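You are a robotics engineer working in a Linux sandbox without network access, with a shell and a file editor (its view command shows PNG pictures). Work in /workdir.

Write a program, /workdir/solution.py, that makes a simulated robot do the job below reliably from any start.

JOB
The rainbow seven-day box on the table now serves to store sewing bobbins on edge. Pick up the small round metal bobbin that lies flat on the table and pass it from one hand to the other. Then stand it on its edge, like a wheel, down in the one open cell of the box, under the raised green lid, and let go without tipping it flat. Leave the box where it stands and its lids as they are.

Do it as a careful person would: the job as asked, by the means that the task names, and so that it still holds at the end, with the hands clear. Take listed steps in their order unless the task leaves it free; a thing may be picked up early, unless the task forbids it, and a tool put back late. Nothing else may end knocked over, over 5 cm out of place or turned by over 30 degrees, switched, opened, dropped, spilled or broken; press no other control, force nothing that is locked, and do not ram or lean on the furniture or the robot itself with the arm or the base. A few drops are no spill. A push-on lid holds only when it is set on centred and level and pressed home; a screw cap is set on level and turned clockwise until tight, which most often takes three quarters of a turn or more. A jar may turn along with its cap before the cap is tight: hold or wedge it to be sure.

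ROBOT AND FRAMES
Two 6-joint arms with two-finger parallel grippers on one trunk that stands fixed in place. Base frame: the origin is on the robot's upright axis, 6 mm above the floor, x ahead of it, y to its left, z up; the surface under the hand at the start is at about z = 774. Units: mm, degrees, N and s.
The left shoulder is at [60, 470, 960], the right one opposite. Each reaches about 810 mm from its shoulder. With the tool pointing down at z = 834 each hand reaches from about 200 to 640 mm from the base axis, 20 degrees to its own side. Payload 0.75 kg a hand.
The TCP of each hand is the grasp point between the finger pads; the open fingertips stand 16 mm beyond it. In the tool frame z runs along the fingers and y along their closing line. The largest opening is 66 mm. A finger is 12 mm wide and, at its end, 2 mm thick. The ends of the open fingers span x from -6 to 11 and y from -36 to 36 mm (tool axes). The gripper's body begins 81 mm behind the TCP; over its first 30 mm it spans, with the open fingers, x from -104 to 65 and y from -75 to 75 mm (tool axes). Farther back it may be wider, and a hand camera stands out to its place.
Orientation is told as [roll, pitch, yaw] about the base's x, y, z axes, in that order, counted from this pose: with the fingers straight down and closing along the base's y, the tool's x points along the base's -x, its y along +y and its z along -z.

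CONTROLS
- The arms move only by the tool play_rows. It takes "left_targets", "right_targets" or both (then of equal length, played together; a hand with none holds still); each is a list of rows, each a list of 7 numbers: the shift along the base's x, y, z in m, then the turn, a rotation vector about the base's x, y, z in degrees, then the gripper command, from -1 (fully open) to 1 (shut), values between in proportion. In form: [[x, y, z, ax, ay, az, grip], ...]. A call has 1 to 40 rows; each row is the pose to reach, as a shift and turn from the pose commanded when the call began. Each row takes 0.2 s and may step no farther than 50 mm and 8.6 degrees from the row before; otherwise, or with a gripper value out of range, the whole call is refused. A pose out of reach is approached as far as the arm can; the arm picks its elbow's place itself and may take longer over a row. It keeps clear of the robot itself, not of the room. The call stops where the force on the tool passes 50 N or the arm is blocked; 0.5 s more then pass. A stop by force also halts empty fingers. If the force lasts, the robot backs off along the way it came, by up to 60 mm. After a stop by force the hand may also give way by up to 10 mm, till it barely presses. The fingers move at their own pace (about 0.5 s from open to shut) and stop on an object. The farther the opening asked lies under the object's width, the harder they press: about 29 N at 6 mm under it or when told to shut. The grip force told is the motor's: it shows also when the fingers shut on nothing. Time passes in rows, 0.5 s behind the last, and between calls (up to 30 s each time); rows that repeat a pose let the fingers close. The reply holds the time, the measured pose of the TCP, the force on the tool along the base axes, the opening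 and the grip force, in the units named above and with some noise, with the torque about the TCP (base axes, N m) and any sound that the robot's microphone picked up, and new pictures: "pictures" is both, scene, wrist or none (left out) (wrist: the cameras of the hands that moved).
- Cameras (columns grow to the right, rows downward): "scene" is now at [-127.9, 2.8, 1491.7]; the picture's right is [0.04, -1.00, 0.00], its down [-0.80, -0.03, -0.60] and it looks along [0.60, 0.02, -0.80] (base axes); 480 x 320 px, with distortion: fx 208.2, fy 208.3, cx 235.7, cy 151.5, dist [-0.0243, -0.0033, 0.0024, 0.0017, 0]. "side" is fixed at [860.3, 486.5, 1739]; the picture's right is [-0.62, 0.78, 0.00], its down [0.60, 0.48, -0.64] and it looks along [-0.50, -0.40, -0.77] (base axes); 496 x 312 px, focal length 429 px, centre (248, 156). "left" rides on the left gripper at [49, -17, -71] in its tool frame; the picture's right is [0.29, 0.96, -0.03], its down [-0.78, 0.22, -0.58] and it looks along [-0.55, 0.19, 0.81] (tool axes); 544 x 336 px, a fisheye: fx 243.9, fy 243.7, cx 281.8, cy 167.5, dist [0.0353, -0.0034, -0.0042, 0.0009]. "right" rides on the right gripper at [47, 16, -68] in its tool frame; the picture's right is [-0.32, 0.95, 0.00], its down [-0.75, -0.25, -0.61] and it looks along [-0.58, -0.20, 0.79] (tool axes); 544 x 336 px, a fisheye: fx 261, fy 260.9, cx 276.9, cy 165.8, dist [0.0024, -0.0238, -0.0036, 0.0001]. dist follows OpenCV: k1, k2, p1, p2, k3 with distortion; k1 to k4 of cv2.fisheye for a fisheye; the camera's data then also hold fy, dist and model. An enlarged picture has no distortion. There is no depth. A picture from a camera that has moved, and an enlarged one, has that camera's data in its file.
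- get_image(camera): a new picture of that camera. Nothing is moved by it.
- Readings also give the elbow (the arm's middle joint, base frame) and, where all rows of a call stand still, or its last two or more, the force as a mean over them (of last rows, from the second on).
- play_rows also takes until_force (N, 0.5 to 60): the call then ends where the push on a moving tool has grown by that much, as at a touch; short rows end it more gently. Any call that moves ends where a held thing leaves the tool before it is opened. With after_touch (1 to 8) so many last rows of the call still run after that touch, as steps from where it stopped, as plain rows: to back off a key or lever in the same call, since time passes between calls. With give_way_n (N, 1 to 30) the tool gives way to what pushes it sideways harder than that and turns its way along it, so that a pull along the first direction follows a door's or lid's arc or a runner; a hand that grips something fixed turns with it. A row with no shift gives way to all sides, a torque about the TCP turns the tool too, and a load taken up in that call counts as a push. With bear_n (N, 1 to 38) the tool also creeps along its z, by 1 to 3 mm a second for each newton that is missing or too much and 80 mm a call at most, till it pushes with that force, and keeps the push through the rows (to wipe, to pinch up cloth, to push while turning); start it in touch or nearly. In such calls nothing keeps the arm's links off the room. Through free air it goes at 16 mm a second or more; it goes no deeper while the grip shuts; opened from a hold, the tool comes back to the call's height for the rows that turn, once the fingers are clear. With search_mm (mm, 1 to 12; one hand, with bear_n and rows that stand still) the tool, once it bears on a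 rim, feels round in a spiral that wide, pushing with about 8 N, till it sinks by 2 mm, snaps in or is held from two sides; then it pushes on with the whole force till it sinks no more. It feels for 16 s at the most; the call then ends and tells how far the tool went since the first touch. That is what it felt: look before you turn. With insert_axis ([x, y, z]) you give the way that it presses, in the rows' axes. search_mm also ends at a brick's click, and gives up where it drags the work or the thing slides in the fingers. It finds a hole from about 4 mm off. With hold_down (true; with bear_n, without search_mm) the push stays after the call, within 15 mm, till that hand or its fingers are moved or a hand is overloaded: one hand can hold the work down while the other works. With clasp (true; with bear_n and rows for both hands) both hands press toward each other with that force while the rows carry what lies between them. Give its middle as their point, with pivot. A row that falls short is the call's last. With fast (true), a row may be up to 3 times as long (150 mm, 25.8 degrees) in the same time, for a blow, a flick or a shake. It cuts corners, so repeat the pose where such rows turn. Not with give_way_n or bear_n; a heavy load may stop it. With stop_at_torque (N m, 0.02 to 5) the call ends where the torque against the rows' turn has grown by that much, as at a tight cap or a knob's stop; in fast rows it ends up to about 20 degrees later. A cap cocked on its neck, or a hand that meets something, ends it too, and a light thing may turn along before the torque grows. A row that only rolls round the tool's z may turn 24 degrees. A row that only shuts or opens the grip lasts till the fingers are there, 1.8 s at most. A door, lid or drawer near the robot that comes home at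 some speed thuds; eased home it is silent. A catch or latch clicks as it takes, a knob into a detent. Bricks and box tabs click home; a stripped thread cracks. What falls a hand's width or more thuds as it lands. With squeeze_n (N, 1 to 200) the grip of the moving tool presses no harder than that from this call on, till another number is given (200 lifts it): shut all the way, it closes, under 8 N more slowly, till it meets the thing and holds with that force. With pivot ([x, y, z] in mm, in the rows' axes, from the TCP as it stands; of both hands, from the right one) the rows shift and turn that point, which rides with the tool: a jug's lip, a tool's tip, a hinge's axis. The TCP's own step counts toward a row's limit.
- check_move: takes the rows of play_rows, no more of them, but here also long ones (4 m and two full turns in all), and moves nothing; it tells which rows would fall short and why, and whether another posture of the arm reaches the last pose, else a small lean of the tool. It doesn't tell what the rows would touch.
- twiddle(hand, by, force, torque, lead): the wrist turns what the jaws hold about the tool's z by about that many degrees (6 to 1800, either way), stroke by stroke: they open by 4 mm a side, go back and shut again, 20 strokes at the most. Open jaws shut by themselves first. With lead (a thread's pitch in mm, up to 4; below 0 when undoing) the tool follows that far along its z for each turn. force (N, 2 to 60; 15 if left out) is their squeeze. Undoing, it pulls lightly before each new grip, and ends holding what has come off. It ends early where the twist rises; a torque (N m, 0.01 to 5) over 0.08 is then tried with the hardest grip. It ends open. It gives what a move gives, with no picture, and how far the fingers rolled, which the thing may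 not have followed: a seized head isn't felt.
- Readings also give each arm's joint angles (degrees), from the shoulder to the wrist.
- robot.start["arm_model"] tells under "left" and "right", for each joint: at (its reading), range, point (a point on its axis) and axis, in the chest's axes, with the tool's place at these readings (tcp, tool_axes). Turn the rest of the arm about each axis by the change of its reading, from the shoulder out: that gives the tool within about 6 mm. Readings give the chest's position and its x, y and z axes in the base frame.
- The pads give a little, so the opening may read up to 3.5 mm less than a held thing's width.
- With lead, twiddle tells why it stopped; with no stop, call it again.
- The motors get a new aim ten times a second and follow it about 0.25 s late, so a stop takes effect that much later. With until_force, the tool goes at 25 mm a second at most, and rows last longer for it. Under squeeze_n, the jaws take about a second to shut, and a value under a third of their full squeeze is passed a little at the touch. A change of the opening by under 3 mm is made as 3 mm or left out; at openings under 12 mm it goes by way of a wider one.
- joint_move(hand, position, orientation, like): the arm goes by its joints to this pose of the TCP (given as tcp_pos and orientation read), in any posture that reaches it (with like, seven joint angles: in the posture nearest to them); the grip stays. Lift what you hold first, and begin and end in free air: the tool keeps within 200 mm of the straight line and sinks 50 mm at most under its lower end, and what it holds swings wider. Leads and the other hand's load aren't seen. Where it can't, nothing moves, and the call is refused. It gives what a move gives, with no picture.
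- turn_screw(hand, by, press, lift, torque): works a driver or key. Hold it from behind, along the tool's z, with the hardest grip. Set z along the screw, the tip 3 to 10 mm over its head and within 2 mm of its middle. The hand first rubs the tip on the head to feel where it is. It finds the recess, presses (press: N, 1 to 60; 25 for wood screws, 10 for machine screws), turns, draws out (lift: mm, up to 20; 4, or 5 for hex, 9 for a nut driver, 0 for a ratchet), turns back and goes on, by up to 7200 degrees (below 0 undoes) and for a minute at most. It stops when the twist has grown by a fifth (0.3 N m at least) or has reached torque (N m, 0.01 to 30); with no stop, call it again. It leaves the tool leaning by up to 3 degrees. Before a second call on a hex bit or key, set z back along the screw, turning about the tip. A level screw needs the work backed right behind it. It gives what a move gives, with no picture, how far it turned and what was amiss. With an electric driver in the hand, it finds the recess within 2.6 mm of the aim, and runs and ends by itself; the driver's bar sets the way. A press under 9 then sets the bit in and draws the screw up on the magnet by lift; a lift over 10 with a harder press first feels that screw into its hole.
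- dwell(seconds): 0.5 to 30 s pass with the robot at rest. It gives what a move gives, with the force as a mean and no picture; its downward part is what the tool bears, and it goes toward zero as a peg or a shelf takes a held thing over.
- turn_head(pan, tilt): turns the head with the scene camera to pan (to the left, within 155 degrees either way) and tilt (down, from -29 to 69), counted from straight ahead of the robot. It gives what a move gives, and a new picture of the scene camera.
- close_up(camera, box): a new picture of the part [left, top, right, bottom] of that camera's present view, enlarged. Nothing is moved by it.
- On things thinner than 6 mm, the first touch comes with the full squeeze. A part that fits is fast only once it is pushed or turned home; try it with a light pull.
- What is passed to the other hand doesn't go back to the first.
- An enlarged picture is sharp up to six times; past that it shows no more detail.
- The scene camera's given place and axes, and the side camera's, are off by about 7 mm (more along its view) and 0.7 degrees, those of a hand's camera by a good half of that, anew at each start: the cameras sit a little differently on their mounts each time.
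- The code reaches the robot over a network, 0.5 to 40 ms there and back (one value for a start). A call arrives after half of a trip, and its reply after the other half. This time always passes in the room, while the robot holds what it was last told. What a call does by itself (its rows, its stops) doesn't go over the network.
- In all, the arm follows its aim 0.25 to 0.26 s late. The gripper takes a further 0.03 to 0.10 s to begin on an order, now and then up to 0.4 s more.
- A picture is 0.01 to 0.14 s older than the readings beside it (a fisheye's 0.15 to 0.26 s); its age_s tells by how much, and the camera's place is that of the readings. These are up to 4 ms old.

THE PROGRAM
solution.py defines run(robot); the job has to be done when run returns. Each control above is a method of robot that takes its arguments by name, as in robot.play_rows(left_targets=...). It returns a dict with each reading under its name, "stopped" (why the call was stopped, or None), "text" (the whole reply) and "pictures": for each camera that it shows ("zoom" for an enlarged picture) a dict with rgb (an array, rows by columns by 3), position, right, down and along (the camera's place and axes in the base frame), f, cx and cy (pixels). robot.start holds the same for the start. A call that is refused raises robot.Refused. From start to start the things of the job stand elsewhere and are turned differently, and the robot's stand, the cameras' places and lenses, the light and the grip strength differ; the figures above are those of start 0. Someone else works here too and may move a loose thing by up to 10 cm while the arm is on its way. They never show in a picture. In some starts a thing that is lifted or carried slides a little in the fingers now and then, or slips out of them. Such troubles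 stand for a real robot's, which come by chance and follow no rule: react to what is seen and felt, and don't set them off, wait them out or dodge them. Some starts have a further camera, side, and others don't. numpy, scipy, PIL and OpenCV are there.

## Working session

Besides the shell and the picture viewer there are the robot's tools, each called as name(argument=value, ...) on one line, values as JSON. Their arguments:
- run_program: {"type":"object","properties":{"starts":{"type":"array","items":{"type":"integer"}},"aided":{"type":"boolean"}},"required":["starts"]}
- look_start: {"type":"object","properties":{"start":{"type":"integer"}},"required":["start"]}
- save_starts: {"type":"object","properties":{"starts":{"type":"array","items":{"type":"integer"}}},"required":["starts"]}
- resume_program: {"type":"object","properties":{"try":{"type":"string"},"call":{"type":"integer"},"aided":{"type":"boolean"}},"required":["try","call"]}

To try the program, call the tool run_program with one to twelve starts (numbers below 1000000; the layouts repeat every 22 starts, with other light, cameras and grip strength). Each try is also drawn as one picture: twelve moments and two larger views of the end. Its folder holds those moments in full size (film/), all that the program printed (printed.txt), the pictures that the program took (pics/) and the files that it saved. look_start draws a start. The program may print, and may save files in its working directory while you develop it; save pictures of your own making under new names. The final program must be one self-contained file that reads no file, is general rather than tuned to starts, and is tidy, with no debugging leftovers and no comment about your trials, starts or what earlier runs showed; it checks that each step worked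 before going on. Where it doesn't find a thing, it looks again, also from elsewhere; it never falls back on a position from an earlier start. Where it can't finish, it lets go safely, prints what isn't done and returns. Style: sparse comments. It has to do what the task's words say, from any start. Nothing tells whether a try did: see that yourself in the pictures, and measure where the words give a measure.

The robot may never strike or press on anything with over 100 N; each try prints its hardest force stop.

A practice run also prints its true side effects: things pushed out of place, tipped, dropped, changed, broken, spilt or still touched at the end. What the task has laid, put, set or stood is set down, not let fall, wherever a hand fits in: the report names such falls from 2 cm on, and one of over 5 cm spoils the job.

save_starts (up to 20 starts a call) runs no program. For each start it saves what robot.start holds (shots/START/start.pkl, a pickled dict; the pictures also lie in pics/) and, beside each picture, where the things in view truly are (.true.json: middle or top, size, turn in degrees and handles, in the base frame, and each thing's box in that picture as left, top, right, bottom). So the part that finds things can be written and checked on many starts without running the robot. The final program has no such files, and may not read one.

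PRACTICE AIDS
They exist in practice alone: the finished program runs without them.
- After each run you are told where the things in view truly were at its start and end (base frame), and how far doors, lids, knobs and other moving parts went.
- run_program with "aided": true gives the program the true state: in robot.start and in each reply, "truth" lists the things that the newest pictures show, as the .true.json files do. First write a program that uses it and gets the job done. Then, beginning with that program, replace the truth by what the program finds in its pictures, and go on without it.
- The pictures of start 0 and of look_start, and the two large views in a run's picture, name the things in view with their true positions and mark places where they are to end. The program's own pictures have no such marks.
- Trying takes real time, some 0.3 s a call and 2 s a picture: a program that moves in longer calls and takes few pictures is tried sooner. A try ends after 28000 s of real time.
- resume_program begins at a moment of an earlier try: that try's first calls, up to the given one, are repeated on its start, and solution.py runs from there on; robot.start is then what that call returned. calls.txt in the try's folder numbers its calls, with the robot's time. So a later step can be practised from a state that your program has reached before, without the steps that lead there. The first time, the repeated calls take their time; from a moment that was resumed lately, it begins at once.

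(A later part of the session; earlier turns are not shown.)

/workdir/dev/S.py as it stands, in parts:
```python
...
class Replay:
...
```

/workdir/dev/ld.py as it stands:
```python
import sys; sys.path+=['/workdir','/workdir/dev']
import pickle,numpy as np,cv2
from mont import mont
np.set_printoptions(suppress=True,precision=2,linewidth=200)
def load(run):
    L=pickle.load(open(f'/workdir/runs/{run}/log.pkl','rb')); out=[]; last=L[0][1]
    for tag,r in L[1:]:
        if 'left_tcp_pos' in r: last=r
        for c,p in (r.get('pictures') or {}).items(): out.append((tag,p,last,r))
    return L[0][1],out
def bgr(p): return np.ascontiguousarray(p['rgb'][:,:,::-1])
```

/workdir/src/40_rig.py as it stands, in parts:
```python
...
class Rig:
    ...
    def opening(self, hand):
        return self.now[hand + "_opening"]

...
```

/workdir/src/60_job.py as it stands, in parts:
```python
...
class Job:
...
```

```bash
cd /workdir && cat src/20_fit.py src/30_things.py; cat dev/logwrap.py dev/sum.py
```

```text
# ---------------------------------------------------------------- fitting outlines to pictures

class View:
    """An enlarged picture. Poses handed to it are in its camera's axes."""

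    def __init__(self, picture):
        self.rgb = cv2.GaussianBlur(np.asarray(picture["rgb"], np.float32), (0, 0), 0.8)
        self.f = np.array([picture["f"], picture.get("fy", picture["f"])])
        self.centre = np.array([picture["cx"], picture["cy"]]) - 0.5
        self.hidden = np.zeros(self.rgb.shape[:2], np.uint8)

    def project(self, points):
        return points[..., :2] / np.maximum(points[..., 2:], 5.0) * self.f + self.centre

    def ray(self, pixels):
        xy = (np.asarray(pixels) - self.centre) / self.f
        return unit(np.concatenate([xy, np.ones_like(xy[..., :1])], -1))

    def colour(self, pixels):
        return cv2.remap(self.rgb, pixels.astype(np.float32), None, cv2.INTER_LINEAR,
                         borderMode=cv2.BORDER_REPLICATE)

    def index(self, pixels):
        h, w = self.hidden.shape
        at = np.rint(pixels).astype(np.int32)
        return np.clip(at[..., 1], 0, h - 1), np.clip(at[..., 0], 0, w - 1)

    def shows(self, pixels):
        h, w = self.hidden.shape
        row, col = self.index(pixels)
        return (row > 2) & (row < h - 3) & (col > 2) & (col < w - 3) & (self.hidden[row, col] == 0)

    def behind(self, *bodies):
        """This view without the parts that the convex bodies cover."""
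        other = View.__new__(View)
        other.__dict__.update(self.__dict__, hidden=self.hidden.copy())
        for corners in bodies:
            hull = cv2.convexHull(np.rint(self.project(corners)).astype(np.int32))
            cv2.fillConvexPoly(other.hidden, hull, 1)
            cv2.polylines(other.hidden, [hull], True, 1, max(3, int(self.f[0] / 80)))
        return other


def strew(view, T, ring, step, margin=0.7):
    """Points along the sides of a convex ring, and their outward normals in the picture."""
    pixels = view.project(apply(T, ring))
    points, normals = [np.zeros((0, 3))], [np.zeros((0, 2))]
    for a, b, u, v in zip(ring, np.roll(ring, -1, 0), pixels, np.roll(pixels, -1, 0)):
        length = np.linalg.norm(v - u) * apply(T, a)[2] / view.f[0]
        if length < 2.2 * margin:
            continue
        count = int(min(length / step, 60)) + 1
        share = (margin + (np.arange(count) + 0.5) / count * (length - 2 * margin)) / length
        normal = unit(np.array([v[1] - u[1], u[0] - v[0]]))
        normal *= np.sign(normal @ (u - pixels.mean(0)))
        points.append(a + share[:, None] * (b - a))
        normals.append(np.tile(normal, (count, 1)))
    return np.vstack(points), np.vstack(normals)


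def silhouette(view, T, corners):
    pixels = view.project(apply(T, corners)).astype(np.float32)
    return corners[cv2.convexHull(pixels, returnPoints=False)[:, 0]]


def covered(pixels, corners):
    """Which pixels lie inside the convex hull of corners."""
    hull = cv2.convexHull(corners.astype(np.float32))[:, 0]
    side, to = np.roll(hull, -1, 0) - hull, pixels[..., None, :] - hull
    return (side[:, 0] * to[..., 1] - side[:, 1] * to[..., 0] > 0).all(-1)


def peaks(places, score, count, apart):
    """The best few places that lie apart from each other."""
    score, found = score.astype(float), []
    while len(found) < count and np.isfinite(score.max()):
        found.append(places[score.argmax()])
        score[np.linalg.norm(places - found[-1], axis=1) < apart] = -np.inf
    return found


def disc(radius):
    return cv2.getStructuringElement(cv2.MORPH_ELLIPSE, (2 * int(round(radius)) + 1,) * 2)


class Outline:
    """The edges of one thing in one view."""

    def __init__(self, view):
        self.view = view

    def edges(self, T):
        """Points in the thing's frame, their normals in the picture, and the colour inside."""
        raise NotImplementedError

    def contrast(self, inner, outer, colour):
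        """How much each step from inner to outer looks like this edge; 1 is a clear one."""
        raise NotImplementedError

    def measure(self, T, reach):
        view = self.view
        points, normals, colours = self.edges(T)
        keep = view.shows(view.project(apply(T, points)))
        points, normals, colours = points[keep], normals[keep], colours[keep]
        if not len(points):
            return points, normals, np.zeros(0), np.zeros(0)
        local = apply(T, points)
        pixels, per_mm = view.project(local), view.f[0] / local[:, 2]
        half = int(max(3, reach * np.median(per_mm)))
        gap = max(2, half // 8)
        steps = np.arange(-half - gap, half + gap + 1)
        lines = pixels[:, None] + steps[:, None] * normals[:, None]
        rgb = view.colour(lines)
        strength = self.contrast(rgb[:, :-2 * gap], rgb[:, 2 * gap:], colours[:, None])
        before, middle, after = strength[:, :-2], strength[:, 1:-1], strength[:, 2:]
        inside = slice(gap + 1, -gap - 1)
        crest = (middle >= before) & (middle > after) & (middle > 0) & view.shows(lines[:, inside])
        clear = crest * middle ** 2 / (middle ** 2 + 0.3)
        best = (np.arange(len(points)), (clear * np.exp(-(steps[inside] / half) ** 2)).argmax(1))
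        bend = np.maximum(2 * middle[best] - before[best] - after[best], 1e-6)
        offset = steps[inside][best[1]] + np.clip(0.5 * (after[best] - before[best]) / bend, -1, 1)
        return points, normals / per_mm[:, None], ((pixels * normals).sum(1) + offset) / per_mm, clear[best]


def fit_outlines(outlines, poses, spread, reaches, x=None):
    """Finds the x for which poses(x) lay the outlines on the edges seen.

    spread is the prior on x, reaches the search widths in mm. Gives x and, for each
    outline, the share of it that lies on an edge and the number of its points in view.
    """
    spread = np.asarray(spread, float)
    x = np.zeros(len(spread)) if x is None else np.array(x, float)

    def misses(x, found):
        return [(o.view.project(apply(T, points)) * normals).sum(1) - at
                for o, T, (points, normals, at, _) in zip(outlines, poses(x), found)]

    for reach in reaches:
        found = [o.measure(T, reach) for o, T in zip(outlines, poses(x))]
        clear = np.concatenate([f[3] for f in found])
        miss = np.concatenate(misses(x, found))
        J = np.stack([(np.concatenate(misses(x + d, found)) - miss) / 1e-3 for d in 1e-3 * np.eye(len(x))], 1)
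        step, noise = np.zeros(len(x)), 0.25 * reach
        for width in (3, 2, 1, 1):
            weight = clear / (1 + ((miss + J @ step) / (width * noise)) ** 2) ** 2 / noise ** 2
            step = -np.linalg.solve(J.T * weight @ J + np.diag(spread ** -2), J.T * weight @ miss + x / spread ** 2)
        x += step
    on_edge = [f[3] * (np.abs(m) < 0.45 * reaches[-1]) for f, m in zip(found, misses(x, found))]
    return x, np.array([e.sum() / max(len(e), 1) for e in on_edge]), np.array([len(e) for e in on_edge])


# ---------------------------------------------------------------- the fingers

def finger(opening, side, length=30.0):
    """Corners of a finger's wedge-shaped end."""
    return np.array([[x, side * (opening / 2 + y), -d] for d in (0.0, length)
                     for x in (-4.9 - 0.36 * d, 4.9 + 0.203 * d) for y in (0.1 * d, 1.45 + 0.452 * d)])


def fingers(T, opening):
    """Both fingers in a camera's axes, the nearer first."""
    near = np.sign(inverse(T)[1, 3])
    return [apply(T, finger(opening, side, 55.0)) for side in (near, -near)]


class FingersOutline(Outline):
    def __init__(self, view, opening):
        super().__init__(view)
        self.opening = opening

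    def edges(self, T):
        parts = []
        for side in (1, -1):
            points, normals = strew(self.view, T, silhouette(self.view, T, finger(self.opening, side)), 0.8, 0.4)
            other = self.view.project(apply(T, finger(self.opening, -side, 55.0)))
            keep = (points[:, 2] > -28) & ~covered(self.view.project(apply(T, points)), other)
            parts.append((points[keep], normals[keep]))
        points, normals = map(np.vstack, zip(*parts))
        return points, normals, np.zeros_like(points)

    def contrast(self, inner, outer, colour):
        return np.log((outer.max(-1) + 15) / (inner.max(-1) + 15)) / 0.6

    def match(self, T, shifts, blur):
        """How much dark-to-light edge the outline meets after each of the shifts."""
        view = self.view
        points, normals, _ = self.edges(T)
        weight = np.exp(points[::2, 2] / 15)
        pixels = view.project(apply(T, points[::2]).astype(np.float32) + shifts[:, None].astype(np.float32))
        width = blur * view.f[0] / 100
        light = cv2.GaussianBlur(np.log(view.rgb.max(-1) + 15), (0, 0), width / 2)
        light[~view.shows(np.indices(light.shape)[::-1].transpose(1, 2, 0))] = np.nan
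        rise = light[view.index(pixels + width * normals[::2])] - light[view.index(pixels - width * normals[::2])]
        return np.nan_to_num(np.clip(rise, -0.2, 0.7), nan=0.15) @ weight / weight.sum()


# ---------------------------------------------------------------- the bobbin (axis along its z)

RADIUS, HALF_WIDTH = 10.5, 5.5
FACE_RADIUS, THREAD_RADIUS, FLANGE = 10.2, 8.9, 0.9


def dodecagon(radius, *heights):
    corner = np.radians(np.arange(15, 360, 30))
    return np.array([[radius * np.cos(c), radius * np.sin(c), z] for z in heights for c in corner])


BOBBIN = dodecagon(RADIUS, HALF_WIDTH, -HALF_WIDTH)
THREAD = dodecagon(THREAD_RADIUS, HALF_WIDTH - FLANGE, FLANGE - HALF_WIDTH)
ON_EDGE = turn(90 * X)


def crimson(rgb):
    """Higher on the thread than on wood, metal and fingers, whatever the light."""
    return np.log(rgb + 8) @ np.float32([1.0, -1.5, 0.5])


def facing(T):
    """The cosine between the bobbin's axis and the line to the camera."""
    return unit(inverse(T)[:3, 3])[2]


class BobbinOutline(Outline):
    """The near face and the thread from within, the rim of the far flange from without."""

    def edges(self, T):
        view, near = self.view, np.sign(facing(T))

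        def at(points):
            return view.project(apply(T, points))

        parts = []
        if abs(facing(T)) > 0.4:
            face, outward = strew(view, T, dodecagon(FACE_RADIUS, near * HALF_WIDTH), 0.6, 0.5)
            rim, away = strew(view, T, dodecagon(RADIUS, near * (FLANGE / 2 - HALF_WIDTH)), 0.9, 0.5)
            front = np.vstack([dodecagon(RADIUS + 0.8, near * HALF_WIDTH), dodecagon(RADIUS - 0.3, -near * 4.4)])
            free = ~covered(at(rim), at(front))
            points, normals = np.vstack([face, rim[free]]), np.vstack([outward, -away[free]])
            parts.append((points, normals, view.colour((at(points) - normals * 1.4 * view.f[0] / T[2, 3])[None])[0]))
        if abs(facing(T)) < 0.9:
            flange = dodecagon(RADIUS, near * HALF_WIDTH, near * (HALF_WIDTH - FLANGE))
            thread, outward = strew(view, T, silhouette(view, T, THREAD), 0.7, 0.4)
            rim, away = strew(view, T, silhouette(view, T, flange), 0.7, 0.4)
            free, over = ~covered(at(thread), at(flange)), covered(at(rim), at(THREAD))
            points = np.vstack([thread[free], rim[over]])
            parts.append((points, np.vstack([outward[free], -away[over]]), np.full_like(points, -1)))
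        return tuple(map(np.vstack, zip(*parts)))

    def contrast(self, inner, outer, colour):
        off_inner, off_outer = np.linalg.norm(inner - colour, axis=-1), np.linalg.norm(outer - colour, axis=-1)
        first = (off_outer > off_inner) / (1 + (off_inner / (12 + 0.4 * off_outer)) ** 4)
        metal = np.linalg.norm(inner - outer, axis=-1) / 22 * first
        thread = (crimson(inner) - crimson(outer)) / 0.3 * np.clip((crimson(inner) - 0.3) / 0.35, 0, 1)
        return np.where(colour[..., 0] < 0, thread, metal)

    def match(self, T, shifts):
        """How well face and thread are met after each of the shifts."""
        view, seen = self.view, facing(T)

        def colours(points):
            pixels = view.project(apply(T, points).astype(np.float32) + shifts[:, None].astype(np.float32))
            return view.rgb[view.index(pixels)], view.shows(pixels)

        score = np.zeros(len(shifts))
        if abs(seen) > 0.4:
            spokes = np.vstack([dodecagon(1.0, 0), dodecagon(0.97, 0) @ turn(15 * Z)])
            (core, _), (inner, _), (outer, shown) = (colours(r * spokes + np.sign(seen) * HALF_WIDTH * Z)
                                                     for r in (6.5, 9.0, 11.4))
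            rise, rough = np.linalg.norm(inner - outer, axis=-1), np.linalg.norm(inner - core, axis=-1)
            score += np.where(shown, rise / (rise + 2 * rough + 20), 0.15).mean(1)
        if abs(seen) < 0.9:
            toward = unit(inverse(T)[:3, 3] * [1, 1, 0])
            front = np.array([THREAD_RADIUS * turn(a * Z) @ toward for a in (-55, -25, 0, 25, 55)])
            ends = np.outer((-1, 1), np.cross(toward, Z)) * (RADIUS + 1)
            on, off = (np.clip(crimson(colours(np.vstack(points))[0]), 0.3, 1.4).mean(1) for points in
                       ([front - 2.5 * Z, front + 2.5 * Z], [front - 7 * Z, front + 7 * Z, ends - 2 * Z, ends + 2 * Z]))
            score += on - off
        return score


def find_bobbin(view, guess, span, spread):
    """The bobbin's pose within span of guess, and the share of its outline that is seen there."""
    outline, sight = BobbinOutline(view), unit(guess[:3, 3])
    steps, across = np.linspace(-span, span, 2 * min(span, 70) + 1), unit(np.cross(Y, sight))
    depths = 0.07 * np.linalg.norm(guess[:3, 3]) * np.array([0, -1, 1] if spread[2] > 5 else [0])
    shifts = np.array(list(itertools.product(steps, steps, depths))) @ [across, np.cross(sight, across), sight]
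    fits = []
    for shift in peaks(shifts, outline.match(guess, shifts), 2 + span // 50, 8):
        for spin in (0, -0.5, 0.5):
            near = shifted(guess, shift)
            x, share, count = fit_outlines([outline], lambda x: [nudged(near, x)], spread, (2, 1.4, 1, 0.7, 0.7),
                                           [0, 0, 0, 0, 0, spin * spread[5]])
            fits.append((nudged(near, x), share[0] * min(1, count[0] / 40)))
    return max(fits, key=lambda fit: fit[1])


def find_resting_bobbin(view, flat, span):
    """Like find_bobbin, whether it lies as in flat or stands on its edge."""
    best = find_bobbin(view, flat, span, [10, 10, 10, 3, 3, 20])
    for yaw in range(0, 180, 20) if best[1] < 0.7 else ():
        fit = find_bobbin(view, flat @ pose(turn(yaw * Z) @ ON_EDGE), span, [10, 12, 5, 3, 12, 20])
        best = max(best, fit, key=lambda fit: fit[1])
    return best


def lies_flat(bobbin):
    return abs(bobbin[2, 2]) > 0.7


def levelled(bobbin):
    R = turn(heading(bobbin[:, 0]) * Z) if lies_flat(bobbin) else turn((heading(bobbin[:, 2]) + 90) * Z) @ ON_EDGE
    return pose(R, bobbin[:3, 3])


# ---------------------------------------------------------------- the box
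# Its frame: over the open cell's middle, level with the shut lids; x to Sunday, y to the hinges.

PITCH = 26.0
BOX_HEIGHT, CELL_DEPTH, WALL_TOP = 25.0, 21.0, -3.0
CELL_HALF = np.array([12.25, 19.6])
LID_SLANT = 0.6  # the raised lid leans back by at least this much
LID = np.array(list(itertools.product((-11.95, 11.95), (-21.9, 19.9), (0.0, -1.3))))
LID_HUES = {-1: (42, 72), 1: (172, 214), 2: (214, 266), 3: (266, 322)}
CHROMA = np.array([[0.707, -0.707, 0.0], [0.408, 0.408, -0.816]]).T


class BoxOutline(Outline):
    """The edges of the six shut lids."""

    def edges(self, T):
        view, parts = self.view, [(np.zeros((0, 3)), np.zeros((0, 2)), np.zeros((0, 3)))]
        for day in (-3, -2, -1, 1, 2, 3):
            middle = day * PITCH * X
            if apply(T, LID + middle)[:, 2].min() < 15:
                continue
            points, normals = strew(view, T, silhouette(view, T, LID + middle), 1.2, 1.2)
            own, along = points - middle, np.abs(points[:, 0])
            tab = (own[:, 1] < LID[0, 1] + 0.1) & (np.abs(own[:, 0]) < 8.5)
            in_gap = (np.abs(own[:, 0]) > LID[-1, 0] - 0.1) & (own[:, 2] < 0) & (along > PITCH) & (along < 3 * PITCH)
            inner = view.project(apply(T, own * [0.7, 0.7, 0] + middle))
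            inner, keep = inner[view.shows(inner)], ~tab & ~in_gap
            if len(inner) >= 5:
                colour = np.median(view.colour(inner[None])[0], 0)
                hue = cv2.cvtColor(colour[None, None] / 255, cv2.COLOR_RGB2HSV)[0, 0, 0]
                low, high = LID_HUES.get(day, (0, 360))
                parts.append((points[keep], normals[keep], np.tile(colour * (low - 12 < hue < high + 12), (keep.sum(), 1))))
        return tuple(map(np.vstack, zip(*parts)))

    def contrast(self, inner, outer, colour):
        lit = outer.max(-1) > 0.4 * colour.max(-1)
        inner, outer, colour = inner @ CHROMA, outer @ CHROMA, colour @ CHROMA
        alike = np.exp(((unit(inner) * unit(colour)).sum(-1) - 1) / 0.12)
        return ((inner - outer) * unit(colour - outer)).sum(-1) / 25 * alike * lit


def fit_box(view, guess, spread, reaches):
    """The box's pose near guess, and the share of its outline that is seen there."""
    best = (guess, 0.0)
    for rise, yaw in itertools.product((0, -0.6, 0.6), (0, -0.8, 0.8)):
        x, share, count = fit_outlines([BoxOutline(view)], lambda x: [nudged(guess, x)], spread, reaches,
                                       [*unit(inverse(guess)[:3, 3]) * rise * spread[2], 0, 0, yaw * spread[5]])
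        best = max(best, (nudged(guess, x), share[0] * min(1, count[0] / 70)), key=lambda fit: fit[1])
        if best[1] > 0.75:
            break
    return best


def leeway(points):
    """How far points may shift along the box's x and y, backward and forward, and not touch it."""
    x, y, z = points[points[:, 2] < 40].T
    over_wall = z > WALL_TOP + 1
    sides = np.select([z > 1, over_wall], [np.inf, 13.8], CELL_HALF[0])
    front, back = np.where(over_wall, np.inf, CELL_HALF[1]), CELL_HALF[1] + LID_SLANT * np.maximum(z, 0)
    return np.array([np.max(-sides - x), np.max(-front - y)]), np.array([np.min(sides - x), np.min(back - y)])


def level_grid(low, high, z, cell):
    x, y = np.meshgrid(np.arange(low[0], high[0], cell), np.arange(low[1], high[1], cell))
    return np.stack([x, y, np.full_like(x, z)], -1)


def spot_box(view, world, grid):
    """Where on a level grid the row of lid colours lies, and how plainly."""
    cell = grid[0, 1, 0] - grid[0, 0, 0]
    pixels = view.project(apply(world, grid))
    hue, saturation, value = cv2.split(cv2.cvtColor(view.colour(pixels) / 255, cv2.COLOR_RGB2HSV))
    coloured = (saturation > 0.16) & (value > 0.3) & view.shows(pixels)
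    lids = {}
    for day, (low, high) in LID_HUES.items():
        mask = cv2.medianBlur((coloured & (hue >= low) & (hue < high)).astype(np.float32), 3)
        mask = cv2.morphologyEx(mask, cv2.MORPH_CLOSE, disc(7 / cell))
        lids[day] = cv2.GaussianBlur(mask, (0, 0), 10 / cell) - cv2.GaussianBlur(mask, (0, 0), 30 / cell)
    best = (None, -np.inf)
    for yaw in range(0, 360, 3):
        u = turn(yaw * Z)[:2, 0] * PITCH / cell
        score = sum(cv2.warpAffine(lid, np.float32([[1, 0, -day * u[0]], [0, 1, -day * u[1]]]), lid.shape[::-1])
                    for day, lid in lids.items()) / len(lids)
        at = np.unravel_index(score.argmax(), score.shape)
        if score[at] > best[1]:
            best = (pose(turn(yaw * Z), grid[at]), score[at])
    return best



# ---------------------------------------------------------------- both hands, each in the other's camera

def fit_hands(views, mounts, openings, giver, held, span):
    """Corrects giver (the left hand in the right one's frame) and held (the bobbin in the left one's)."""

    def poses(x):
        between, bobbin = nudged(giver, x[:6]), nudged(held, x[6:])
        return [mounts[0] @ inverse(between), mounts[1] @ between, mounts[0] @ bobbin, mounts[1] @ between @ bobbin]

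    own = [fingers(mount, opening) for mount, opening in zip(mounts, openings)]
    taker_seen, giver_seen, face, thread = poses(np.zeros(12))
    steps = np.linspace(-span, span, 2 * int(span / 2.5) + 1)
    shifts = np.array(list(itertools.product(steps, repeat=3)))
    from_left, from_right = -shifts @ mounts[0][:3, :3].T, shifts @ giver_seen[:3, :3].T
    score = (FingersOutline(views[0].behind(*own[0]), openings[1]).match(taker_seen, from_left, 2.0)
             + FingersOutline(views[1].behind(*own[1]), openings[0]).match(giver_seen, from_right, 2.0)
             + BobbinOutline(views[1]).match(thread, from_right))
    fits = []
    for shift in peaks(shifts, score, 3, 6):
        x = np.r_[shift, np.zeros(9)]
        for reaches in ((4, 3, 2.5), (2, 1.5, 1, 1)):
            taker_seen, giver_seen, face, thread = poses(x)
            outlines = [FingersOutline(views[0].behind(*own[0], apply(face, BOBBIN)), openings[1]),
                        FingersOutline(views[1].behind(*own[1], apply(thread, BOBBIN)), openings[0]),
                        BobbinOutline(views[0].behind(*own[0], fingers(taker_seen, openings[1])[0])),
                        BobbinOutline(views[1].behind(own[1][0], fingers(giver_seen, openings[0])[0]))]
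            x, share, count = fit_outlines(outlines, poses, [30] * 3 + [4] * 3 + [2] * 3 + [3] * 3, reaches, x)
        fits.append((nudged(giver, x[:6]), nudged(held, x[6:]), share * np.minimum(1, count / 30)))
    return max(fits, key=lambda fit: fit[2].sum())


_run = run


def run(robot):
    import pickle, sys, traceback
    np.set_printoptions(suppress=True, precision=2, linewidth=200)
    L = [('start', robot.start)]

    class Log:
        start, Refused = robot.start, robot.Refused

        def __getattr__(self, name):
            def call(**kw):
                try:
                    r = getattr(robot, name)(**kw)
                except robot.Refused as e:
                    L.append((name, {'refused': str(e), 'kw': kw})); print('REFUSED', name, e)
                    raise
                r['kw'] = kw
                L.append((name, r))
                if r.get('stopped'): print('STOPPED', r['stopped'])
                for line in r.get('text', '').splitlines():
                    if 'sound' in line.lower() or 'heard' in line.lower(): print('SOUND', line)
                return r
            return call

    class Out:
        f = open('out.txt', 'w'); new = True
        def write(self, s):
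            if self.new and s.strip(): self.f.write(f'[{len(L) - 1}] ')
            self.f.write(s); self.new = s.endswith('\n')
        def flush(self): self.f.flush()
    old, sys.stdout = sys.stdout, Out()
    try:
        _run(Log())
    except Exception:
        traceback.print_exc(file=sys.stdout)
    finally:
        sys.stdout.flush(); sys.stdout = old
        pickle.dump(L, open('log.pkl', 'wb'))
    print(open('out.txt').read().splitlines()[-1][:150])
import sys,glob,re,numpy as np
for d in sorted(glob.glob(f'/workdir/runs/{sys.argv[1]}_start*'),key=lambda d:int(d.split('start')[-1])):
    t=open(d+'/out.txt').read().splitlines()
    num=lambda l:[float(x) for x in re.findall(r'-?\d+\.?\d*(?:e-?\d+)?',l.split(']',1)[1].replace('float32','').replace('float64',''))]
    g=lambda k:[num(l) for l in t if re.match(r'\[\d+\] '+k,l)]
    mn=lambda v:f'{min(v):.2f}' if v else '-'
    rel=g('release'); tk=g('taken')
    print(d.split('/')[-1],'cal',len(g('calibrated')),'speck',[round(x[3],1) for x in g('specks') if x],'srch',[round(x[-1],2) for x in g('search')],'bob',mn([x[3] for x in g('bobbin')]),'held',mn([x[-1] for x in g('held')]),
      'hands',len(g('hands')),mn([np.sort(x[:4])[1:].mean() for x in g('hands')]),'taken',tk and np.round(tk[-1][1:4],1),'inR',mn([x[-1] for x in g('in right')]),'box',mn([x[-1] for x in g('box')]),'rel',rel and np.round(rel[-1][:3],1),'chk',mn([x[-1] for x in g('check')]))
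    for l in t:
        if re.search('INJECT|trouble|STOP|REFUS|SOUND|Not done|Error|could not',l): print('     ',l[:170])
```

run_program(starts=[13,15,16,17], aided=true)

```text
start 13: the program ran to its end; ended at 205 s after 124 calls; force stops 0; side effects: none; picture: runs/012_start13/film.png
truly, at the start (base frame, mm): bobbin middle [505.0, 175.0, 791.0], turned -171.0 degrees; thursday cell of the pill box top [353.0, -64.0, 788.0], turned 85.0 degrees; thursday lid of the pill box middle [319.0, -60.0, 827.0], turned to 125.0 degrees (shut 0.0, open 125.0); wednesday lid of the pill box middle [352.0, -90.0, 810.0], turned to -0.0 degrees (shut 0.0, open 125.0); tuesday lid of the pill box middle [349.0, -115.0, 810.0], turned to -0.0 degrees (shut 0.0, open 125.0); monday lid of the pill box middle [347.0, -141.0, 810.0], turned to -0.0 degrees (shut 0.0, open 125.0); friday lid of the pill box middle [357.0, -38.0, 810.0], turned to -0.0 degrees (shut 0.0, open 125.0); pill box middle [353.0, -64.0, 797.0], turned 85.0 degrees; saturday lid of the pill box middle [359.0, -12.0, 810.0], turned to -0.0 degrees (shut 0.0, open 125.0); sunday lid of the pill box middle [362.0, 14.0, 810.0], turned to -0.0 degrees (shut 0.0, open 125.0); sugar loaf slice middle [590.0, 301.0, 804.0], turned -47.0 degrees; saucer middle [590.0, 301.0, 795.0], turned -68.0 degrees; sugar hammer middle [592.0, 468.0, 797.0], turned -13.0 degrees; copper jug middle [747.0, 234.0, 867.0], turned 9.0 degrees
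truly, at the end (base frame, mm): bobbin middle [352.0, -64.0, 800.0], turned 83.0 degrees; thursday cell of the pill box top [353.0, -64.0, 788.0], turned 85.0 degrees; monday lid of the pill box middle [347.0, -141.0, 810.0], turned to -0.0 degrees (shut 0.0, open 125.0); tuesday lid of the pill box middle [349.0, -115.0, 810.0], turned to -0.0 degrees (shut 0.0, open 125.0); wednesday lid of the pill box middle [352.0, -90.0, 810.0], turned to -0.0 degrees (shut 0.0, open 125.0); sugar loaf slice middle [590.0, 301.0, 804.0], turned -47.0 degrees; saucer middle [590.0, 301.0, 795.0], turned -68.0 degrees; thursday lid of the pill box middle [319.0, -60.0, 827.0], turned to 125.0 degrees (shut 0.0, open 125.0); sugar hammer middle [592.0, 468.0, 797.0], turned -13.0 degrees; pill box middle [353.0, -64.0, 797.0], turned 85.0 degrees; friday lid of the pill box middle [357.0, -38.0, 810.0], turned to -0.0 degrees (shut 0.0, open 125.0)
truly, parts that move: thursday lid of the pill box turns from 0 (shut) to 125 (open) degrees: 125 at the start, 125 to 125 on the way, 125 at the end; wednesday lid of the pill box turns from 0 (shut) to 125 (open) degrees: -0 at the start, -0 to -0 on the way, -0 at the end; tuesday lid of the pill box turns from 0 (shut) to 125 (open) degrees: -0 at the start, -0 to -0 on the way, -0 at the end; monday lid of the pill box turns from 0 (shut) to 125 (open) degrees: -0 at the start, -0 to -0 on the way, -0 at the end; friday lid of the pill box turns from 0 (shut) to 125 (open) degrees: -0 at the start, -0 to -0 on the way, -0 at the end; saturday lid of the pill box turns from 0 (shut) to 125 (open) degrees: -0 at the start, -0 to -0 on the way, -0 at the end; sunday lid of the pill box turns from 0 (shut) to 125 (open) degrees: -0 at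 the start, -0 to -0 on the way, -0 at the end
[124] The bobbin was passed from the left hand to the right and stands on its edge in the open cell.

start 15: the program ran to its end; ended at 244 s after 160 calls; force stops 0; side effects: none; picture: runs/012_start15/film.png
truly, at the start (base frame, mm): bobbin middle [361.0, 107.0, 780.0], turned 95.0 degrees; thursday cell of the pill box top [368.0, -139.0, 776.0], turned 1.0 degrees; thursday lid of the pill box middle [367.0, -104.0, 815.0], turned to 125.0 degrees (shut 0.0, open 125.0); wednesday lid of the pill box middle [342.0, -140.0, 798.0], turned to -0.0 degrees (shut 0.0, open 125.0); tuesday lid of the pill box middle [316.0, -141.0, 798.0], turned to -0.0 degrees (shut 0.0, open 125.0); monday lid of the pill box middle [290.0, -141.0, 798.0], turned to -0.0 degrees (shut 0.0, open 125.0); friday lid of the pill box middle [394.0, -139.0, 798.0], turned to -0.0 degrees (shut 0.0, open 125.0); saturday lid of the pill box middle [420.0, -138.0, 798.0], turned to -0.0 degrees (shut 0.0, open 125.0); pill box middle [368.0, -139.0, 785.0], turned 1.0 degrees; sunday lid of the pill box middle [446.0, -138.0, 798.0], turned to -0.0 degrees (shut 0.0, open 125.0); sugar loaf slice middle [609.0, 311.0, 792.0], turned -148.0 degrees; saucer middle [609.0, 311.0, 783.0], turned -169.0 degrees
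truly, at the end (base frame, mm): bobbin middle [367.0, -134.0, 788.0], turned 5.0 degrees; thursday cell of the pill box top [368.0, -139.0, 776.0], turned 1.0 degrees; monday lid of the pill box middle [290.0, -141.0, 798.0], turned to -0.0 degrees (shut 0.0, open 125.0); tuesday lid of the pill box middle [316.0, -141.0, 798.0], turned to -0.0 degrees (shut 0.0, open 125.0); wednesday lid of the pill box middle [342.0, -140.0, 798.0], turned to -0.0 degrees (shut 0.0, open 125.0); friday lid of the pill box middle [394.0, -139.0, 798.0], turned to -0.0 degrees (shut 0.0, open 125.0); pill box middle [368.0, -139.0, 785.0], turned 1.0 degrees; saturday lid of the pill box middle [420.0, -138.0, 798.0], turned to -0.0 degrees (shut 0.0, open 125.0); thursday lid of the pill box middle [367.0, -104.0, 815.0], turned to 125.0 degrees (shut 0.0, open 125.0); sunday lid of the pill box middle [446.0, -138.0, 798.0], turned to -0.0 degrees (shut 0.0, open 125.0); sugar loaf slice middle [609.0, 311.0, 792.0], turned -148.0 degrees; saucer middle [609.0, 311.0, 783.0], turned -169.0 degrees
truly, parts that move: thursday lid of the pill box turns from 0 (shut) to 125 (open) degrees: 125 at the start, 125 to 125 on the way, 125 at the end; wednesday lid of the pill box turns from 0 (shut) to 125 (open) degrees: -0 at the start, -0 to -0 on the way, -0 at the end; tuesday lid of the pill box turns from 0 (shut) to 125 (open) degrees: -0 at the start, -0 to -0 on the way, -0 at the end; monday lid of the pill box turns from 0 (shut) to 125 (open) degrees: -0 at the start, -0 to -0 on the way, -0 at the end; friday lid of the pill box turns from 0 (shut) to 125 (open) degrees: -0 at the start, -0 to -0 on the way, -0 at the end; saturday lid of the pill box turns from 0 (shut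) to 125 (open) degrees: -0 at the start, -0 to -0 on the way, -0 at the end; sunday lid of the pill box turns from 0 (shut) to 125 (open) degrees: -0 at the start, -0 to -0 on the way, -0 at the end
[160] The bobbin was passed from the left hand to the right and stands on its edge in the open cell.

start 16: the program ran to its end; ended at 316 s after 196 calls; force stops 0; side effects: bobbin went back to the first hand; picture: runs/012_start16/film.png
truly, at the start (base frame, mm): bobbin middle [540.0, 191.0, 791.0], turned -167.0 degrees; thursday cell of the pill box top [405.0, -154.0, 787.0], turned -15.0 degrees; thursday lid of the pill box middle [414.0, -121.0, 827.0], turned to 125.0 degrees (shut 0.0, open 125.0); monday lid of the pill box middle [330.0, -135.0, 810.0], turned to -0.0 degrees (shut 0.0, open 125.0); tuesday lid of the pill box middle [355.0, -141.0, 810.0], turned to -0.0 degrees (shut 0.0, open 125.0); wednesday lid of the pill box middle [380.0, -148.0, 810.0], turned to -0.0 degrees (shut 0.0, open 125.0); friday lid of the pill box middle [430.0, -162.0, 810.0], turned to -0.0 degrees (shut 0.0, open 125.0); pill box middle [405.0, -154.0, 797.0], turned -15.0 degrees; saturday lid of the pill box middle [455.0, -168.0, 810.0], turned to -0.0 degrees (shut 0.0, open 125.0); sunday lid of the pill box middle [481.0, -175.0, 810.0], turned to -0.0 degrees (shut 0.0, open 125.0); sugar loaf slice middle [589.0, 316.0, 804.0], turned -120.0 degrees; saucer middle [589.0, 316.0, 795.0], turned -141.0 degrees
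truly, at the end (base frame, mm): bobbin middle [403.0, -152.0, 799.0], turned 165.0 degrees; thursday cell of the pill box top [405.0, -154.0, 787.0], turned -15.0 degrees; monday lid of the pill box middle [330.0, -135.0, 810.0], turned to -0.0 degrees (shut 0.0, open 125.0); tuesday lid of the pill box middle [355.0, -141.0, 810.0], turned to -0.0 degrees (shut 0.0, open 125.0); wednesday lid of the pill box middle [380.0, -148.0, 810.0], turned to -0.0 degrees (shut 0.0, open 125.0); friday lid of the pill box middle [430.0, -162.0, 810.0], turned to -0.0 degrees (shut 0.0, open 125.0); pill box middle [405.0, -154.0, 797.0], turned -15.0 degrees; saturday lid of the pill box middle [455.0, -168.0, 810.0], turned to -0.0 degrees (shut 0.0, open 125.0); thursday lid of the pill box middle [414.0, -121.0, 827.0], turned to 125.0 degrees (shut 0.0, open 125.0); sunday lid of the pill box middle [481.0, -175.0, 810.0], turned to -0.0 degrees (shut 0.0, open 125.0); sugar loaf slice middle [589.0, 316.0, 804.0], turned -120.0 degrees; saucer middle [589.0, 316.0, 795.0], turned -141.0 degrees; sugar hammer middle [603.0, 423.0, 796.0], turned -4.0 degrees
truly, parts that move: thursday lid of the pill box turns from 0 (shut) to 125 (open) degrees: 125 at the start, 125 to 125 on the way, 125 at the end; monday lid of the pill box turns from 0 (shut) to 125 (open) degrees: -0 at the start, -0 to -0 on the way, -0 at the end; tuesday lid of the pill box turns from 0 (shut) to 125 (open) degrees: -0 at the start, -0 to -0 on the way, -0 at the end; wednesday lid of the pill box turns from 0 (shut) to 125 (open) degrees: -0 at the start, -0 to -0 on the way, -0 at the end; friday lid of the pill box turns from 0 (shut) to 125 (open) degrees: -0 at the start, -0 to -0 on the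 way, -0 at the end; saturday lid of the pill box turns from 0 (shut) to 125 (open) degrees: -0 at the start, -0 to -0 on the way, -0 at the end; sunday lid of the pill box turns from 0 (shut) to 125 (open) degrees: -0 at the start, -0 to -0 on the way, -0 at the end
[196] The bobbin was passed from the left hand to the right and stands on its edge in the open cell.

start 17: the program ran to its end; ended at 203 s after 121 calls; force stops 0; side effects: none; picture: runs/012_start17/film.png
truly, at the start (base frame, mm): bobbin middle [540.0, 156.0, 779.0], turned 116.0 degrees; thursday cell of the pill box top [414.0, -134.0, 775.0], turned 133.0 degrees; thursday lid of the pill box middle [389.0, -157.0, 815.0], turned to 125.0 degrees (shut 0.0, open 125.0); wednesday lid of the pill box middle [432.0, -152.0, 798.0], turned to -0.0 degrees (shut 0.0, open 125.0); friday lid of the pill box middle [397.0, -114.0, 798.0], turned to -0.0 degrees (shut 0.0, open 125.0); tuesday lid of the pill box middle [450.0, -171.0, 798.0], turned to -0.0 degrees (shut 0.0, open 125.0); saturday lid of the pill box middle [379.0, -95.0, 798.0], turned to -0.0 degrees (shut 0.0, open 125.0); monday lid of the pill box middle [468.0, -190.0, 798.0], turned to -0.0 degrees (shut 0.0, open 125.0); pill box middle [414.0, -134.0, 785.0], turned 133.0 degrees; sunday lid of the pill box middle [361.0, -76.0, 798.0], turned to -0.0 degrees (shut 0.0, open 125.0); sugar loaf slice middle [623.0, 267.0, 790.0], turned -95.0 degrees; saucer middle [623.0, 267.0, 783.0], turned -117.0 degrees
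truly, at the end (base frame, mm): bobbin middle [412.0, -138.0, 788.0], turned -131.0 degrees; thursday cell of the pill box top [414.0, -134.0, 775.0], turned 133.0 degrees; thursday lid of the pill box middle [389.0, -157.0, 815.0], turned to 125.0 degrees (shut 0.0, open 125.0); monday lid of the pill box middle [468.0, -191.0, 798.0], turned to -0.0 degrees (shut 0.0, open 125.0); tuesday lid of the pill box middle [450.0, -172.0, 798.0], turned to -0.0 degrees (shut 0.0, open 125.0); wednesday lid of the pill box middle [433.0, -152.0, 798.0], turned to -0.0 degrees (shut 0.0, open 125.0); friday lid of the pill box middle [397.0, -114.0, 798.0], turned to -0.0 degrees (shut 0.0, open 125.0); pill box middle [414.0, -134.0, 785.0], turned 133.0 degrees; saturday lid of the pill box middle [379.0, -95.0, 798.0], turned to -0.0 degrees (shut 0.0, open 125.0); sunday lid of the pill box middle [362.0, -76.0, 798.0], turned to -0.0 degrees (shut 0.0, open 125.0)
truly, parts that move: thursday lid of the pill box turns from 0 (shut) to 125 (open) degrees: 125 at the start, 125 to 125 on the way, 125 at the end; wednesday lid of the pill box turns from 0 (shut) to 125 (open) degrees: -0 at the start, -0 to -0 on the way, -0 at the end; friday lid of the pill box turns from 0 (shut) to 125 (open) degrees: -0 at the start, -0 to -0 on the way, -0 at the end; tuesday lid of the pill box turns from 0 (shut) to 125 (open) degrees: -0 at the start, -0 to -0 on the way, -0 at the end; saturday lid of the pill box turns from 0 (shut) to 125 (open) degrees: -0 at the start, -0 to -0 on the way, -0 at the end; monday lid of the pill box turns from 0 (shut) to 125 (open) degrees: -0 at the start, -0 to -0 on the way, -0 at the end; sunday lid of the pill box turns from 0 (shut)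 to 125 (open) degrees: -0 at the start, -0 to -0 on the way, -0 at the end; kitchen scale tare button slides from 0 (shut) to 2 (open) mm: -0 at the start, -0 to -0 on the way, -0 at the end
[121] The bobbin was passed from the left hand to the right and stands on its edge in the open cell.
```

```bash
cd /workdir && python3 dev/sum.py 012; cut -c1-170 runs/012_start16/out.txt | sed -n 14,60p
```

```text
012_start13 cal 2 speck [4.8, 5.7, 5.4] srch [0.82, 0.87, 0.93] bob 0.86 held 0.91 hands 5 0.89 taken [-1.3  0.2  0.1] inR 0.77 box 0.75 rel [  0.2   0.8 -10.8] chk 0.76
      [27] Going on after a trouble: the bobbin is no longer where it was seen.
      [47] INJECT drop ('check_rim_grip', 1) [493.97 106.55 880.5 ]
      [49] Going on after a trouble: the bobbin is not in the left hand.
012_start15 cal 2 speck [7.2, 4.1, 6.3] srch [0.95, 0.98, 0.95] bob 0.80 held 0.88 hands 7 0.67 taken [-0.5 -0.2 -0.6] inR 0.80 box 0.77 rel [  0.5   0.3 -10.2] chk 0.87
      [42] INJECT drop ('see_hands', 2) [399.73  78.78 901.18]
      [43] SOUND heard: thud
      [47] Going on after a trouble: the bobbin is not in the left hand.
      [75] Going on after a trouble: the bobbin has first to be laid flat where the left hand reaches it.
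012_start16 cal 2 speck [5.5, 4.6, 6.0, 6.1] srch [0.84, 0.97, 0.95, 0.88] bob 0.89 held 0.64 hands 10 0.86 taken [-0.3 -0.5 -0.5] inR 0.86 box 0.82 rel [ 0.1 -0.3 -9.9] chk 0.84
      [56] INJECT drop ('check_face_grip', 1) [387.5   82.28 887.49]
      [57] SOUND heard: thud
      [58] Going on after a trouble: the bobbin is not in the right hand.
      [83] Going on after a trouble: the bobbin has first to be laid flat where the left hand reaches it.
      [115] Going on after a trouble: the bobbin has swung round in the left hand.
012_start17 cal 2 speck [5.3, 5.3, 3.2] srch [0.83, 0.87, 0.07, 0.72, 0.68] bob 0.93 held 0.92 hands 9 0.82 taken [0.8 0.5 1.1] inR 0.75 box 0.71 rel [] chk -
      [26] Going on after a trouble: the bobbin is no longer where it was seen.
      [90] INJECT drop ('check_face_grip', 2) [ 414.51 -134.5   897.51]
      [91] SOUND heard: thud
      [92] Going on after a trouble: the bobbin is not in the right hand.
[48] hands [0.92 0.87 0.93 0.96] [-13.89  -1.16 -11.83] [-1.74 -0.05 -3.62] [ 0.39 -0.02 -0.92]
[48]  off [  0.22   0.43 -11.98] 1.0 [ 46.  41.  88. 105.  43. -37.]
[51] hands [0.93 0.87 0.9  0.96] [-13.54  -0.82 -11.22] [-1.68 -0.07 -3.53] [ 0.39 -0.02 -0.92]
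[51]  off [ 0.02 -0.19 -0.47] 1.0 [ 47.  42.  86. 105.  42. -36.]
[54] hands [0.93 0.9  0.97 0.96] [-13.73  -1.06 -10.96] [-1.83 -0.02 -3.39] [ 0.38 -0.03 -0.92]
[54] taken 10.1 [ 0.45 -0.38  1.08] [-0.02  1.    0.05]
[56] INJECT drop ('check_face_grip', 1) [387.5   82.28 887.49]
[57] SOUND heard: thud
[58] Going on after a trouble: the bobbin is not in the right hand.
[68] specks [(array([305. , 190. , 779.5]), np.float32(4.582221)), (array([450. , 587.5, 779.5]), np.float32(2.688245)), (array([725. , 462.5, 779.5]), np.float32(2.65058
[72] search left [289.98 173.89 799.2 ] [ 0.81  0.59 -0.  ] 0.9674992480672346
[76] bobbin [291.87 179.14 796.83] 0.89 off [-23.23 -10.47 -79.57] [ 37.  16. 106.  21.  66.  63.]
[78] bobbin [293.99 181.79 798.3 ] 0.94 off [ -5.74  -0.89 -22.41] [ 39.  21. 111.  24.  56.  60.]
[80] bobbin [295.54 183.28 798.88] 0.93 off [-0.68  2.1  -0.23] [ 40.  23. 112.  25.  52.  59.]
[83] held 18.4 [-4.5   0.19 -0.56] [-0.96 -0.01 -0.29] 0.9112080937326668
[83] Going on after a trouble: the bobbin has first to be laid flat where the left hand reaches it.
[87] lay 15 [ 0.86 -0.61 16.02]
[88] lay 8 [ 1.19 -0.41  8.13]
[89] lay 4 [0.62 0.19 3.3 ]
[90] lay 0 [ 0.39  0.09 -0.9 ]
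[91] lay -4 [ 0.29 -0.2  -4.9 ]
[99] specks [(array([420. ,  72.5, 779.5]), np.float32(5.9930387)), (array([450. , 590. , 779.5]), np.float32(2.8669212)), (array([725. , 462.5, 779.5]), np.float32(2.655
[103] search left [405.47  64.54 801.36] [0.02 0.03 1.  ] 0.9519012
[106] bobbin [409.83  69.3  795.19] 0.99 off [  9.53 -24.77 -83.93] [ 43.  24.  93.  15.  47. 137.]
[108] bobbin [412.42  72.13 794.63] 0.99 off [  3.86  -5.66 -23.9 ] [ 44.  32.  91.  17.  40. 135.]
[110] bobbin [413.11  72.97 794.95] 0.91 off [-0.24  0.88  0.52] [ 44.  36.  90.  18.  38. 134.]
[113] held 19.1 [-3.62  0.19 -3.37] [ 0.32 -0.02 -0.95] 0.8965731
[115] held 18.5 [-5.02  0.57 -3.2 ] [ 0.83 -0.05 -0.55] 0.6430893
[115] Going on after a trouble: the bobbin has swung round in the left hand.
[118] lay 15 [ 0.04 -0.7  15.22]
[119] lay 8 [-0.36 -0.8   7.52]
[120] lay 4 [-0.58 -0.49  3.92]
[121] lay 0 [ 0.36  0.1  -0.33]
[122] lay -4 [ 0.29 -0.93 -2.28]
[130] specks [(array([410. ,  85. , 779.5]), np.float32(6.1428156)), (array([447.5, 592.5, 779.5]), np.float32(2.8425367)), (array([725. , 462.5, 779.5]), np.float32(2.63
[134] search left [396.07  77.98 801.64] [0.02 0.04 1.  ] 0.8843395
[137] bobbin [400.13  81.44 797.26] 0.99 off [  2.19 -25.71 -82.16] [ 40.  24.  92.  20.  53. 117.]
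[139] bobbin [402.01  84.21 795.54] 0.99 off [  0.42  -5.25 -25.57] [ 42.  32.  91.  22.  46. 115.]
[141] bobbin [402.9   85.22 795.39] 0.93 off [ 0.2   1.38 -1.54] [ 42.  35.  90.  23.  43. 114.]
[144] held 19.6 [-4.25  0.09 -2.17] [ 0.31 -0.02 -0.95] 0.92054695
[146] held 19.6 [-3.62  0.07 -3.05] [ 0.38 -0.15 -0.91] 0.7269162
[152] hands [0.89 0.92 0.82 0.87] [-14.47  -1.47 -11.67] [-4.09  0.22 -2.5 ] [ 0.35 -0.07 -0.93]
[152]  off [-13.8   14.9  -58.87] 1.0 [ 41.  33.  92.  94.  44. -20.]
[155] hands [0.92 0.91 0.85 0.93] [-13.88  -0.72 -11.69] [-4.06 -0.04 -2.6 ] [ 0.35 -0.03 -0.94]
[155]  off [  0.93  -0.17 -26.75] 1.0 [ 45.  37.  91. 100.  42. -29.]
[158] hands [0.94 0.91 0.86 0.93] [-13.41  -0.58 -11.99] [-4.28  0.04 -2.37] [ 0.31 -0.02 -0.95]
[158]  off [  0.01   1.31 -12.61] 1.0 [ 46.  39.  87.  97.  40. -29.]
```

```bash
cd /workdir/dev && cat tr.py show.py S.py | head -120; python3 tr.py 012_start16 | sed -n '1,200p' | awk '{ if ($1+0>=100 && $1+0<=124) print }' | cut -c1-200 | head -30
```

```text
from S import *
R=Replay(sys.argv[1]); last=None
for i,(n,r) in enumerate(R.L):
    t=truth(r,'bobbin'); b=truth(r,'pill box')
    if t and (t['centre'],t.get('tilt'))!=last:
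        last=(t['centre'],t.get('tilt')); w=R.now(i); print(i,n,w['time'],last,'L',w['left_tcp_pos'],w['left_opening'],'R',w['right_tcp_pos'],w['right_opening'],b and b['centre'])
from S import *
ims=[];lab_=[]
for a in sys.argv[2:]:
    if '_' in a: R=Replay(a); tag=a; continue
    im=bgr(R.L[int(a)][1]['pictures']['zoom']); k=int(sys.argv[1])/im.shape[1]
    ims.append(cv2.resize(im,None,fx=k,fy=k,interpolation=cv2.INTER_AREA)); lab_.append(tag+' '+a)
cv2.imwrite('/workdir/v/a.png',mont(ims,min(len(ims),1600//int(sys.argv[1])),1,lab_))
from ld import *
import glob,time
exec(''.join(open(f).read() for f in sorted(glob.glob('/workdir/src/*.py'))))
def truth(r,name):
    for t in r.get('truth') or []:
        if t['name']==name: return t
def draw(view,o,T,im=None,col=(0,255,0),k=1):
    if im is None: im=cv2.resize(view.rgb[:,:,::-1].astype(np.uint8),None,fx=k,fy=k,interpolation=cv2.INTER_CUBIC)
    p=o.edges(T)[0]; px=o.view.project(apply(T,p)); px=px[o.view.shows(px)]
    for u in px: cv2.circle(im,tuple(int(v) for v in ((u+.5)*k-.5)*8),8,col,-1,cv2.LINE_AA,3)
    return im
class Replay:
    class Refused(Exception): pass
    class End(BaseException): pass
    def __init__(s,run):
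        s.L=pickle.load(open(f'/workdir/runs/{run}/log.pkl','rb')); s.start=s.L[0][1]; s.i=0
    def __getattr__(s,name):
        def call(**kw):
            s.i+=1
            if s.i>=len(s.L) or s.L[s.i][0]!=name: raise s.End(f'{s.i} {name}')
            if 'refused' in s.L[s.i][1]: raise s.Refused(s.L[s.i][1]['refused'])
            return s.L[s.i][1]
        return call
    def view(s,i): return View(s.L[i][1]['pictures']['zoom'])
    def now(s,i):
        while 'left_tcp_pos' not in s.L[i][1]: i-=1
        return s.L[i][1]
111 play_rows 186.0 ([411.0, 70.0, 792.0], 179) L [412.4, 76.6, 804.8] 19.1 R [264.9, -423.0, 1013.0] 16.9 [405.0, -154.0, 797.0]
112 play_rows 188.9 ([404.0, 101.0, 876.0], 178) L [404.8, 107.4, 889.6] 19.1 R [264.9, -423.0, 1013.0] 16.9 [405.0, -154.0, 797.0]
114 play_rows 192.7 ([394.0, 83.0, 890.0], 156) L [401.3, 92.6, 905.3] 18.5 R [265.2, -423.2, 1013.1] 16.9 [405.0, -154.0, 797.0]
116 play_rows 195.9 ([395.0, 133.0, 938.0], 156) L [401.7, 142.6, 954.6] 18.5 R [265.2, -423.2, 1013.1] 16.9 [405.0, -154.0, 797.0]
117 play_rows 200.1 ([400.0, 85.0, 834.0], 177) L [404.8, 88.3, 850.5] 18.5 R [265.2, -423.2, 1013.1] 16.9 [405.0, -154.0, 797.0]
118 play_rows 202.0 ([400.0, 84.0, 809.0], 177) L [405.2, 88.2, 825.3] 18.5 R [265.2, -423.2, 1013.1] 16.9 [405.0, -154.0, 797.0]
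119 play_rows 203.4 ([400.0, 84.0, 801.0], 177) L [404.8, 88.1, 817.6] 18.5 R [265.2, -423.2, 1013.1] 16.9 [405.0, -154.0, 797.0]
120 play_rows 204.5 ([399.0, 85.0, 798.0], 177) L [404.6, 88.4, 814.0] 18.5 R [265.2, -423.2, 1013.1] 16.9 [405.0, -154.0, 797.0]
121 play_rows 205.7 ([400.0, 85.0, 794.0], 177) L [405.4, 89.0, 809.8] 18.5 R [265.2, -423.2, 1013.1] 16.9 [405.0, -154.0, 797.0]
122 play_rows 206.8 ([400.0, 84.0, 792.0], 177) L [405.4, 88.0, 807.8] 18.5 R [265.2, -423.2, 1013.1] 16.9 [405.0, -154.0, 797.0]
```

```bash
cd /workdir/dev && python3 show.py 330 012_start16 113 115 144 146
```

```text
(no output)
```

View /workdir/v/a.png

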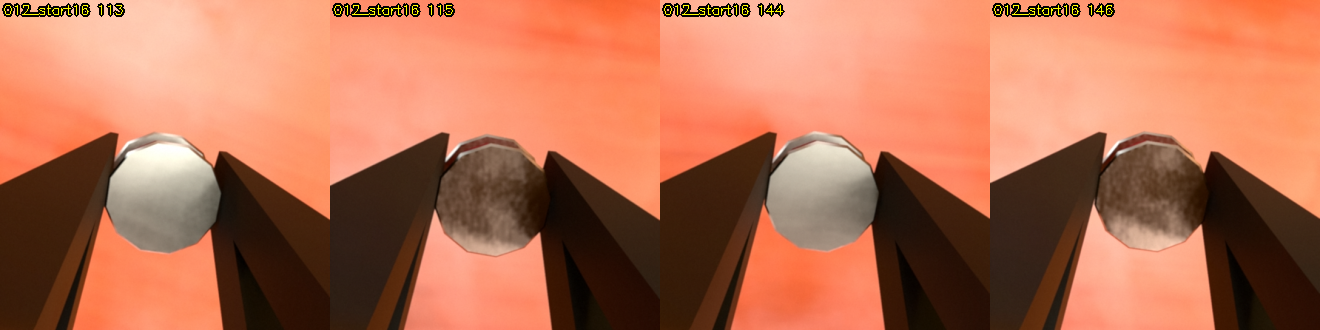

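```bash
cd /workdir/dev && cat > t20.py <<'E'
from S import *
import io,contextlib
np.set_printoptions(suppress=True,precision=2,linewidth=200)
class Stop(BaseException): pass
def grab(run):
    R=Replay(run); out=[]
    old=Job.check_rim_grip
    def new(self):
        h=self.held.copy(); 
        old(self)
        out.append((run,R.i,h,self.rig.mounts[self.holder].copy(),self.rig.opening(self.holder),R.L[R.i][1]['pictures']['zoom']))
    Job.check_rim_grip=new
    try:
        with contextlib.redirect_stdout(io.StringIO()): globals()['run'](R)
    except Replay.End as e: pass
    Job.check_rim_grip=old
    return out
if __name__=='__main__':
    from multiprocessing import Pool
    runs=[d.split('/')[-1] for d in sorted(glob.glob('/workdir/runs/011_*'))]
    with Pool(4) as p: res=sum(p.map(grab,runs),[])
    pickle.dump(res,open('rim.pkl','wb')); print(len(res))
E
nproc; time python3 t20.py
```

```text
2
20
real	0m31.692s
user	0m57.678s
sys	0m1.308s
```

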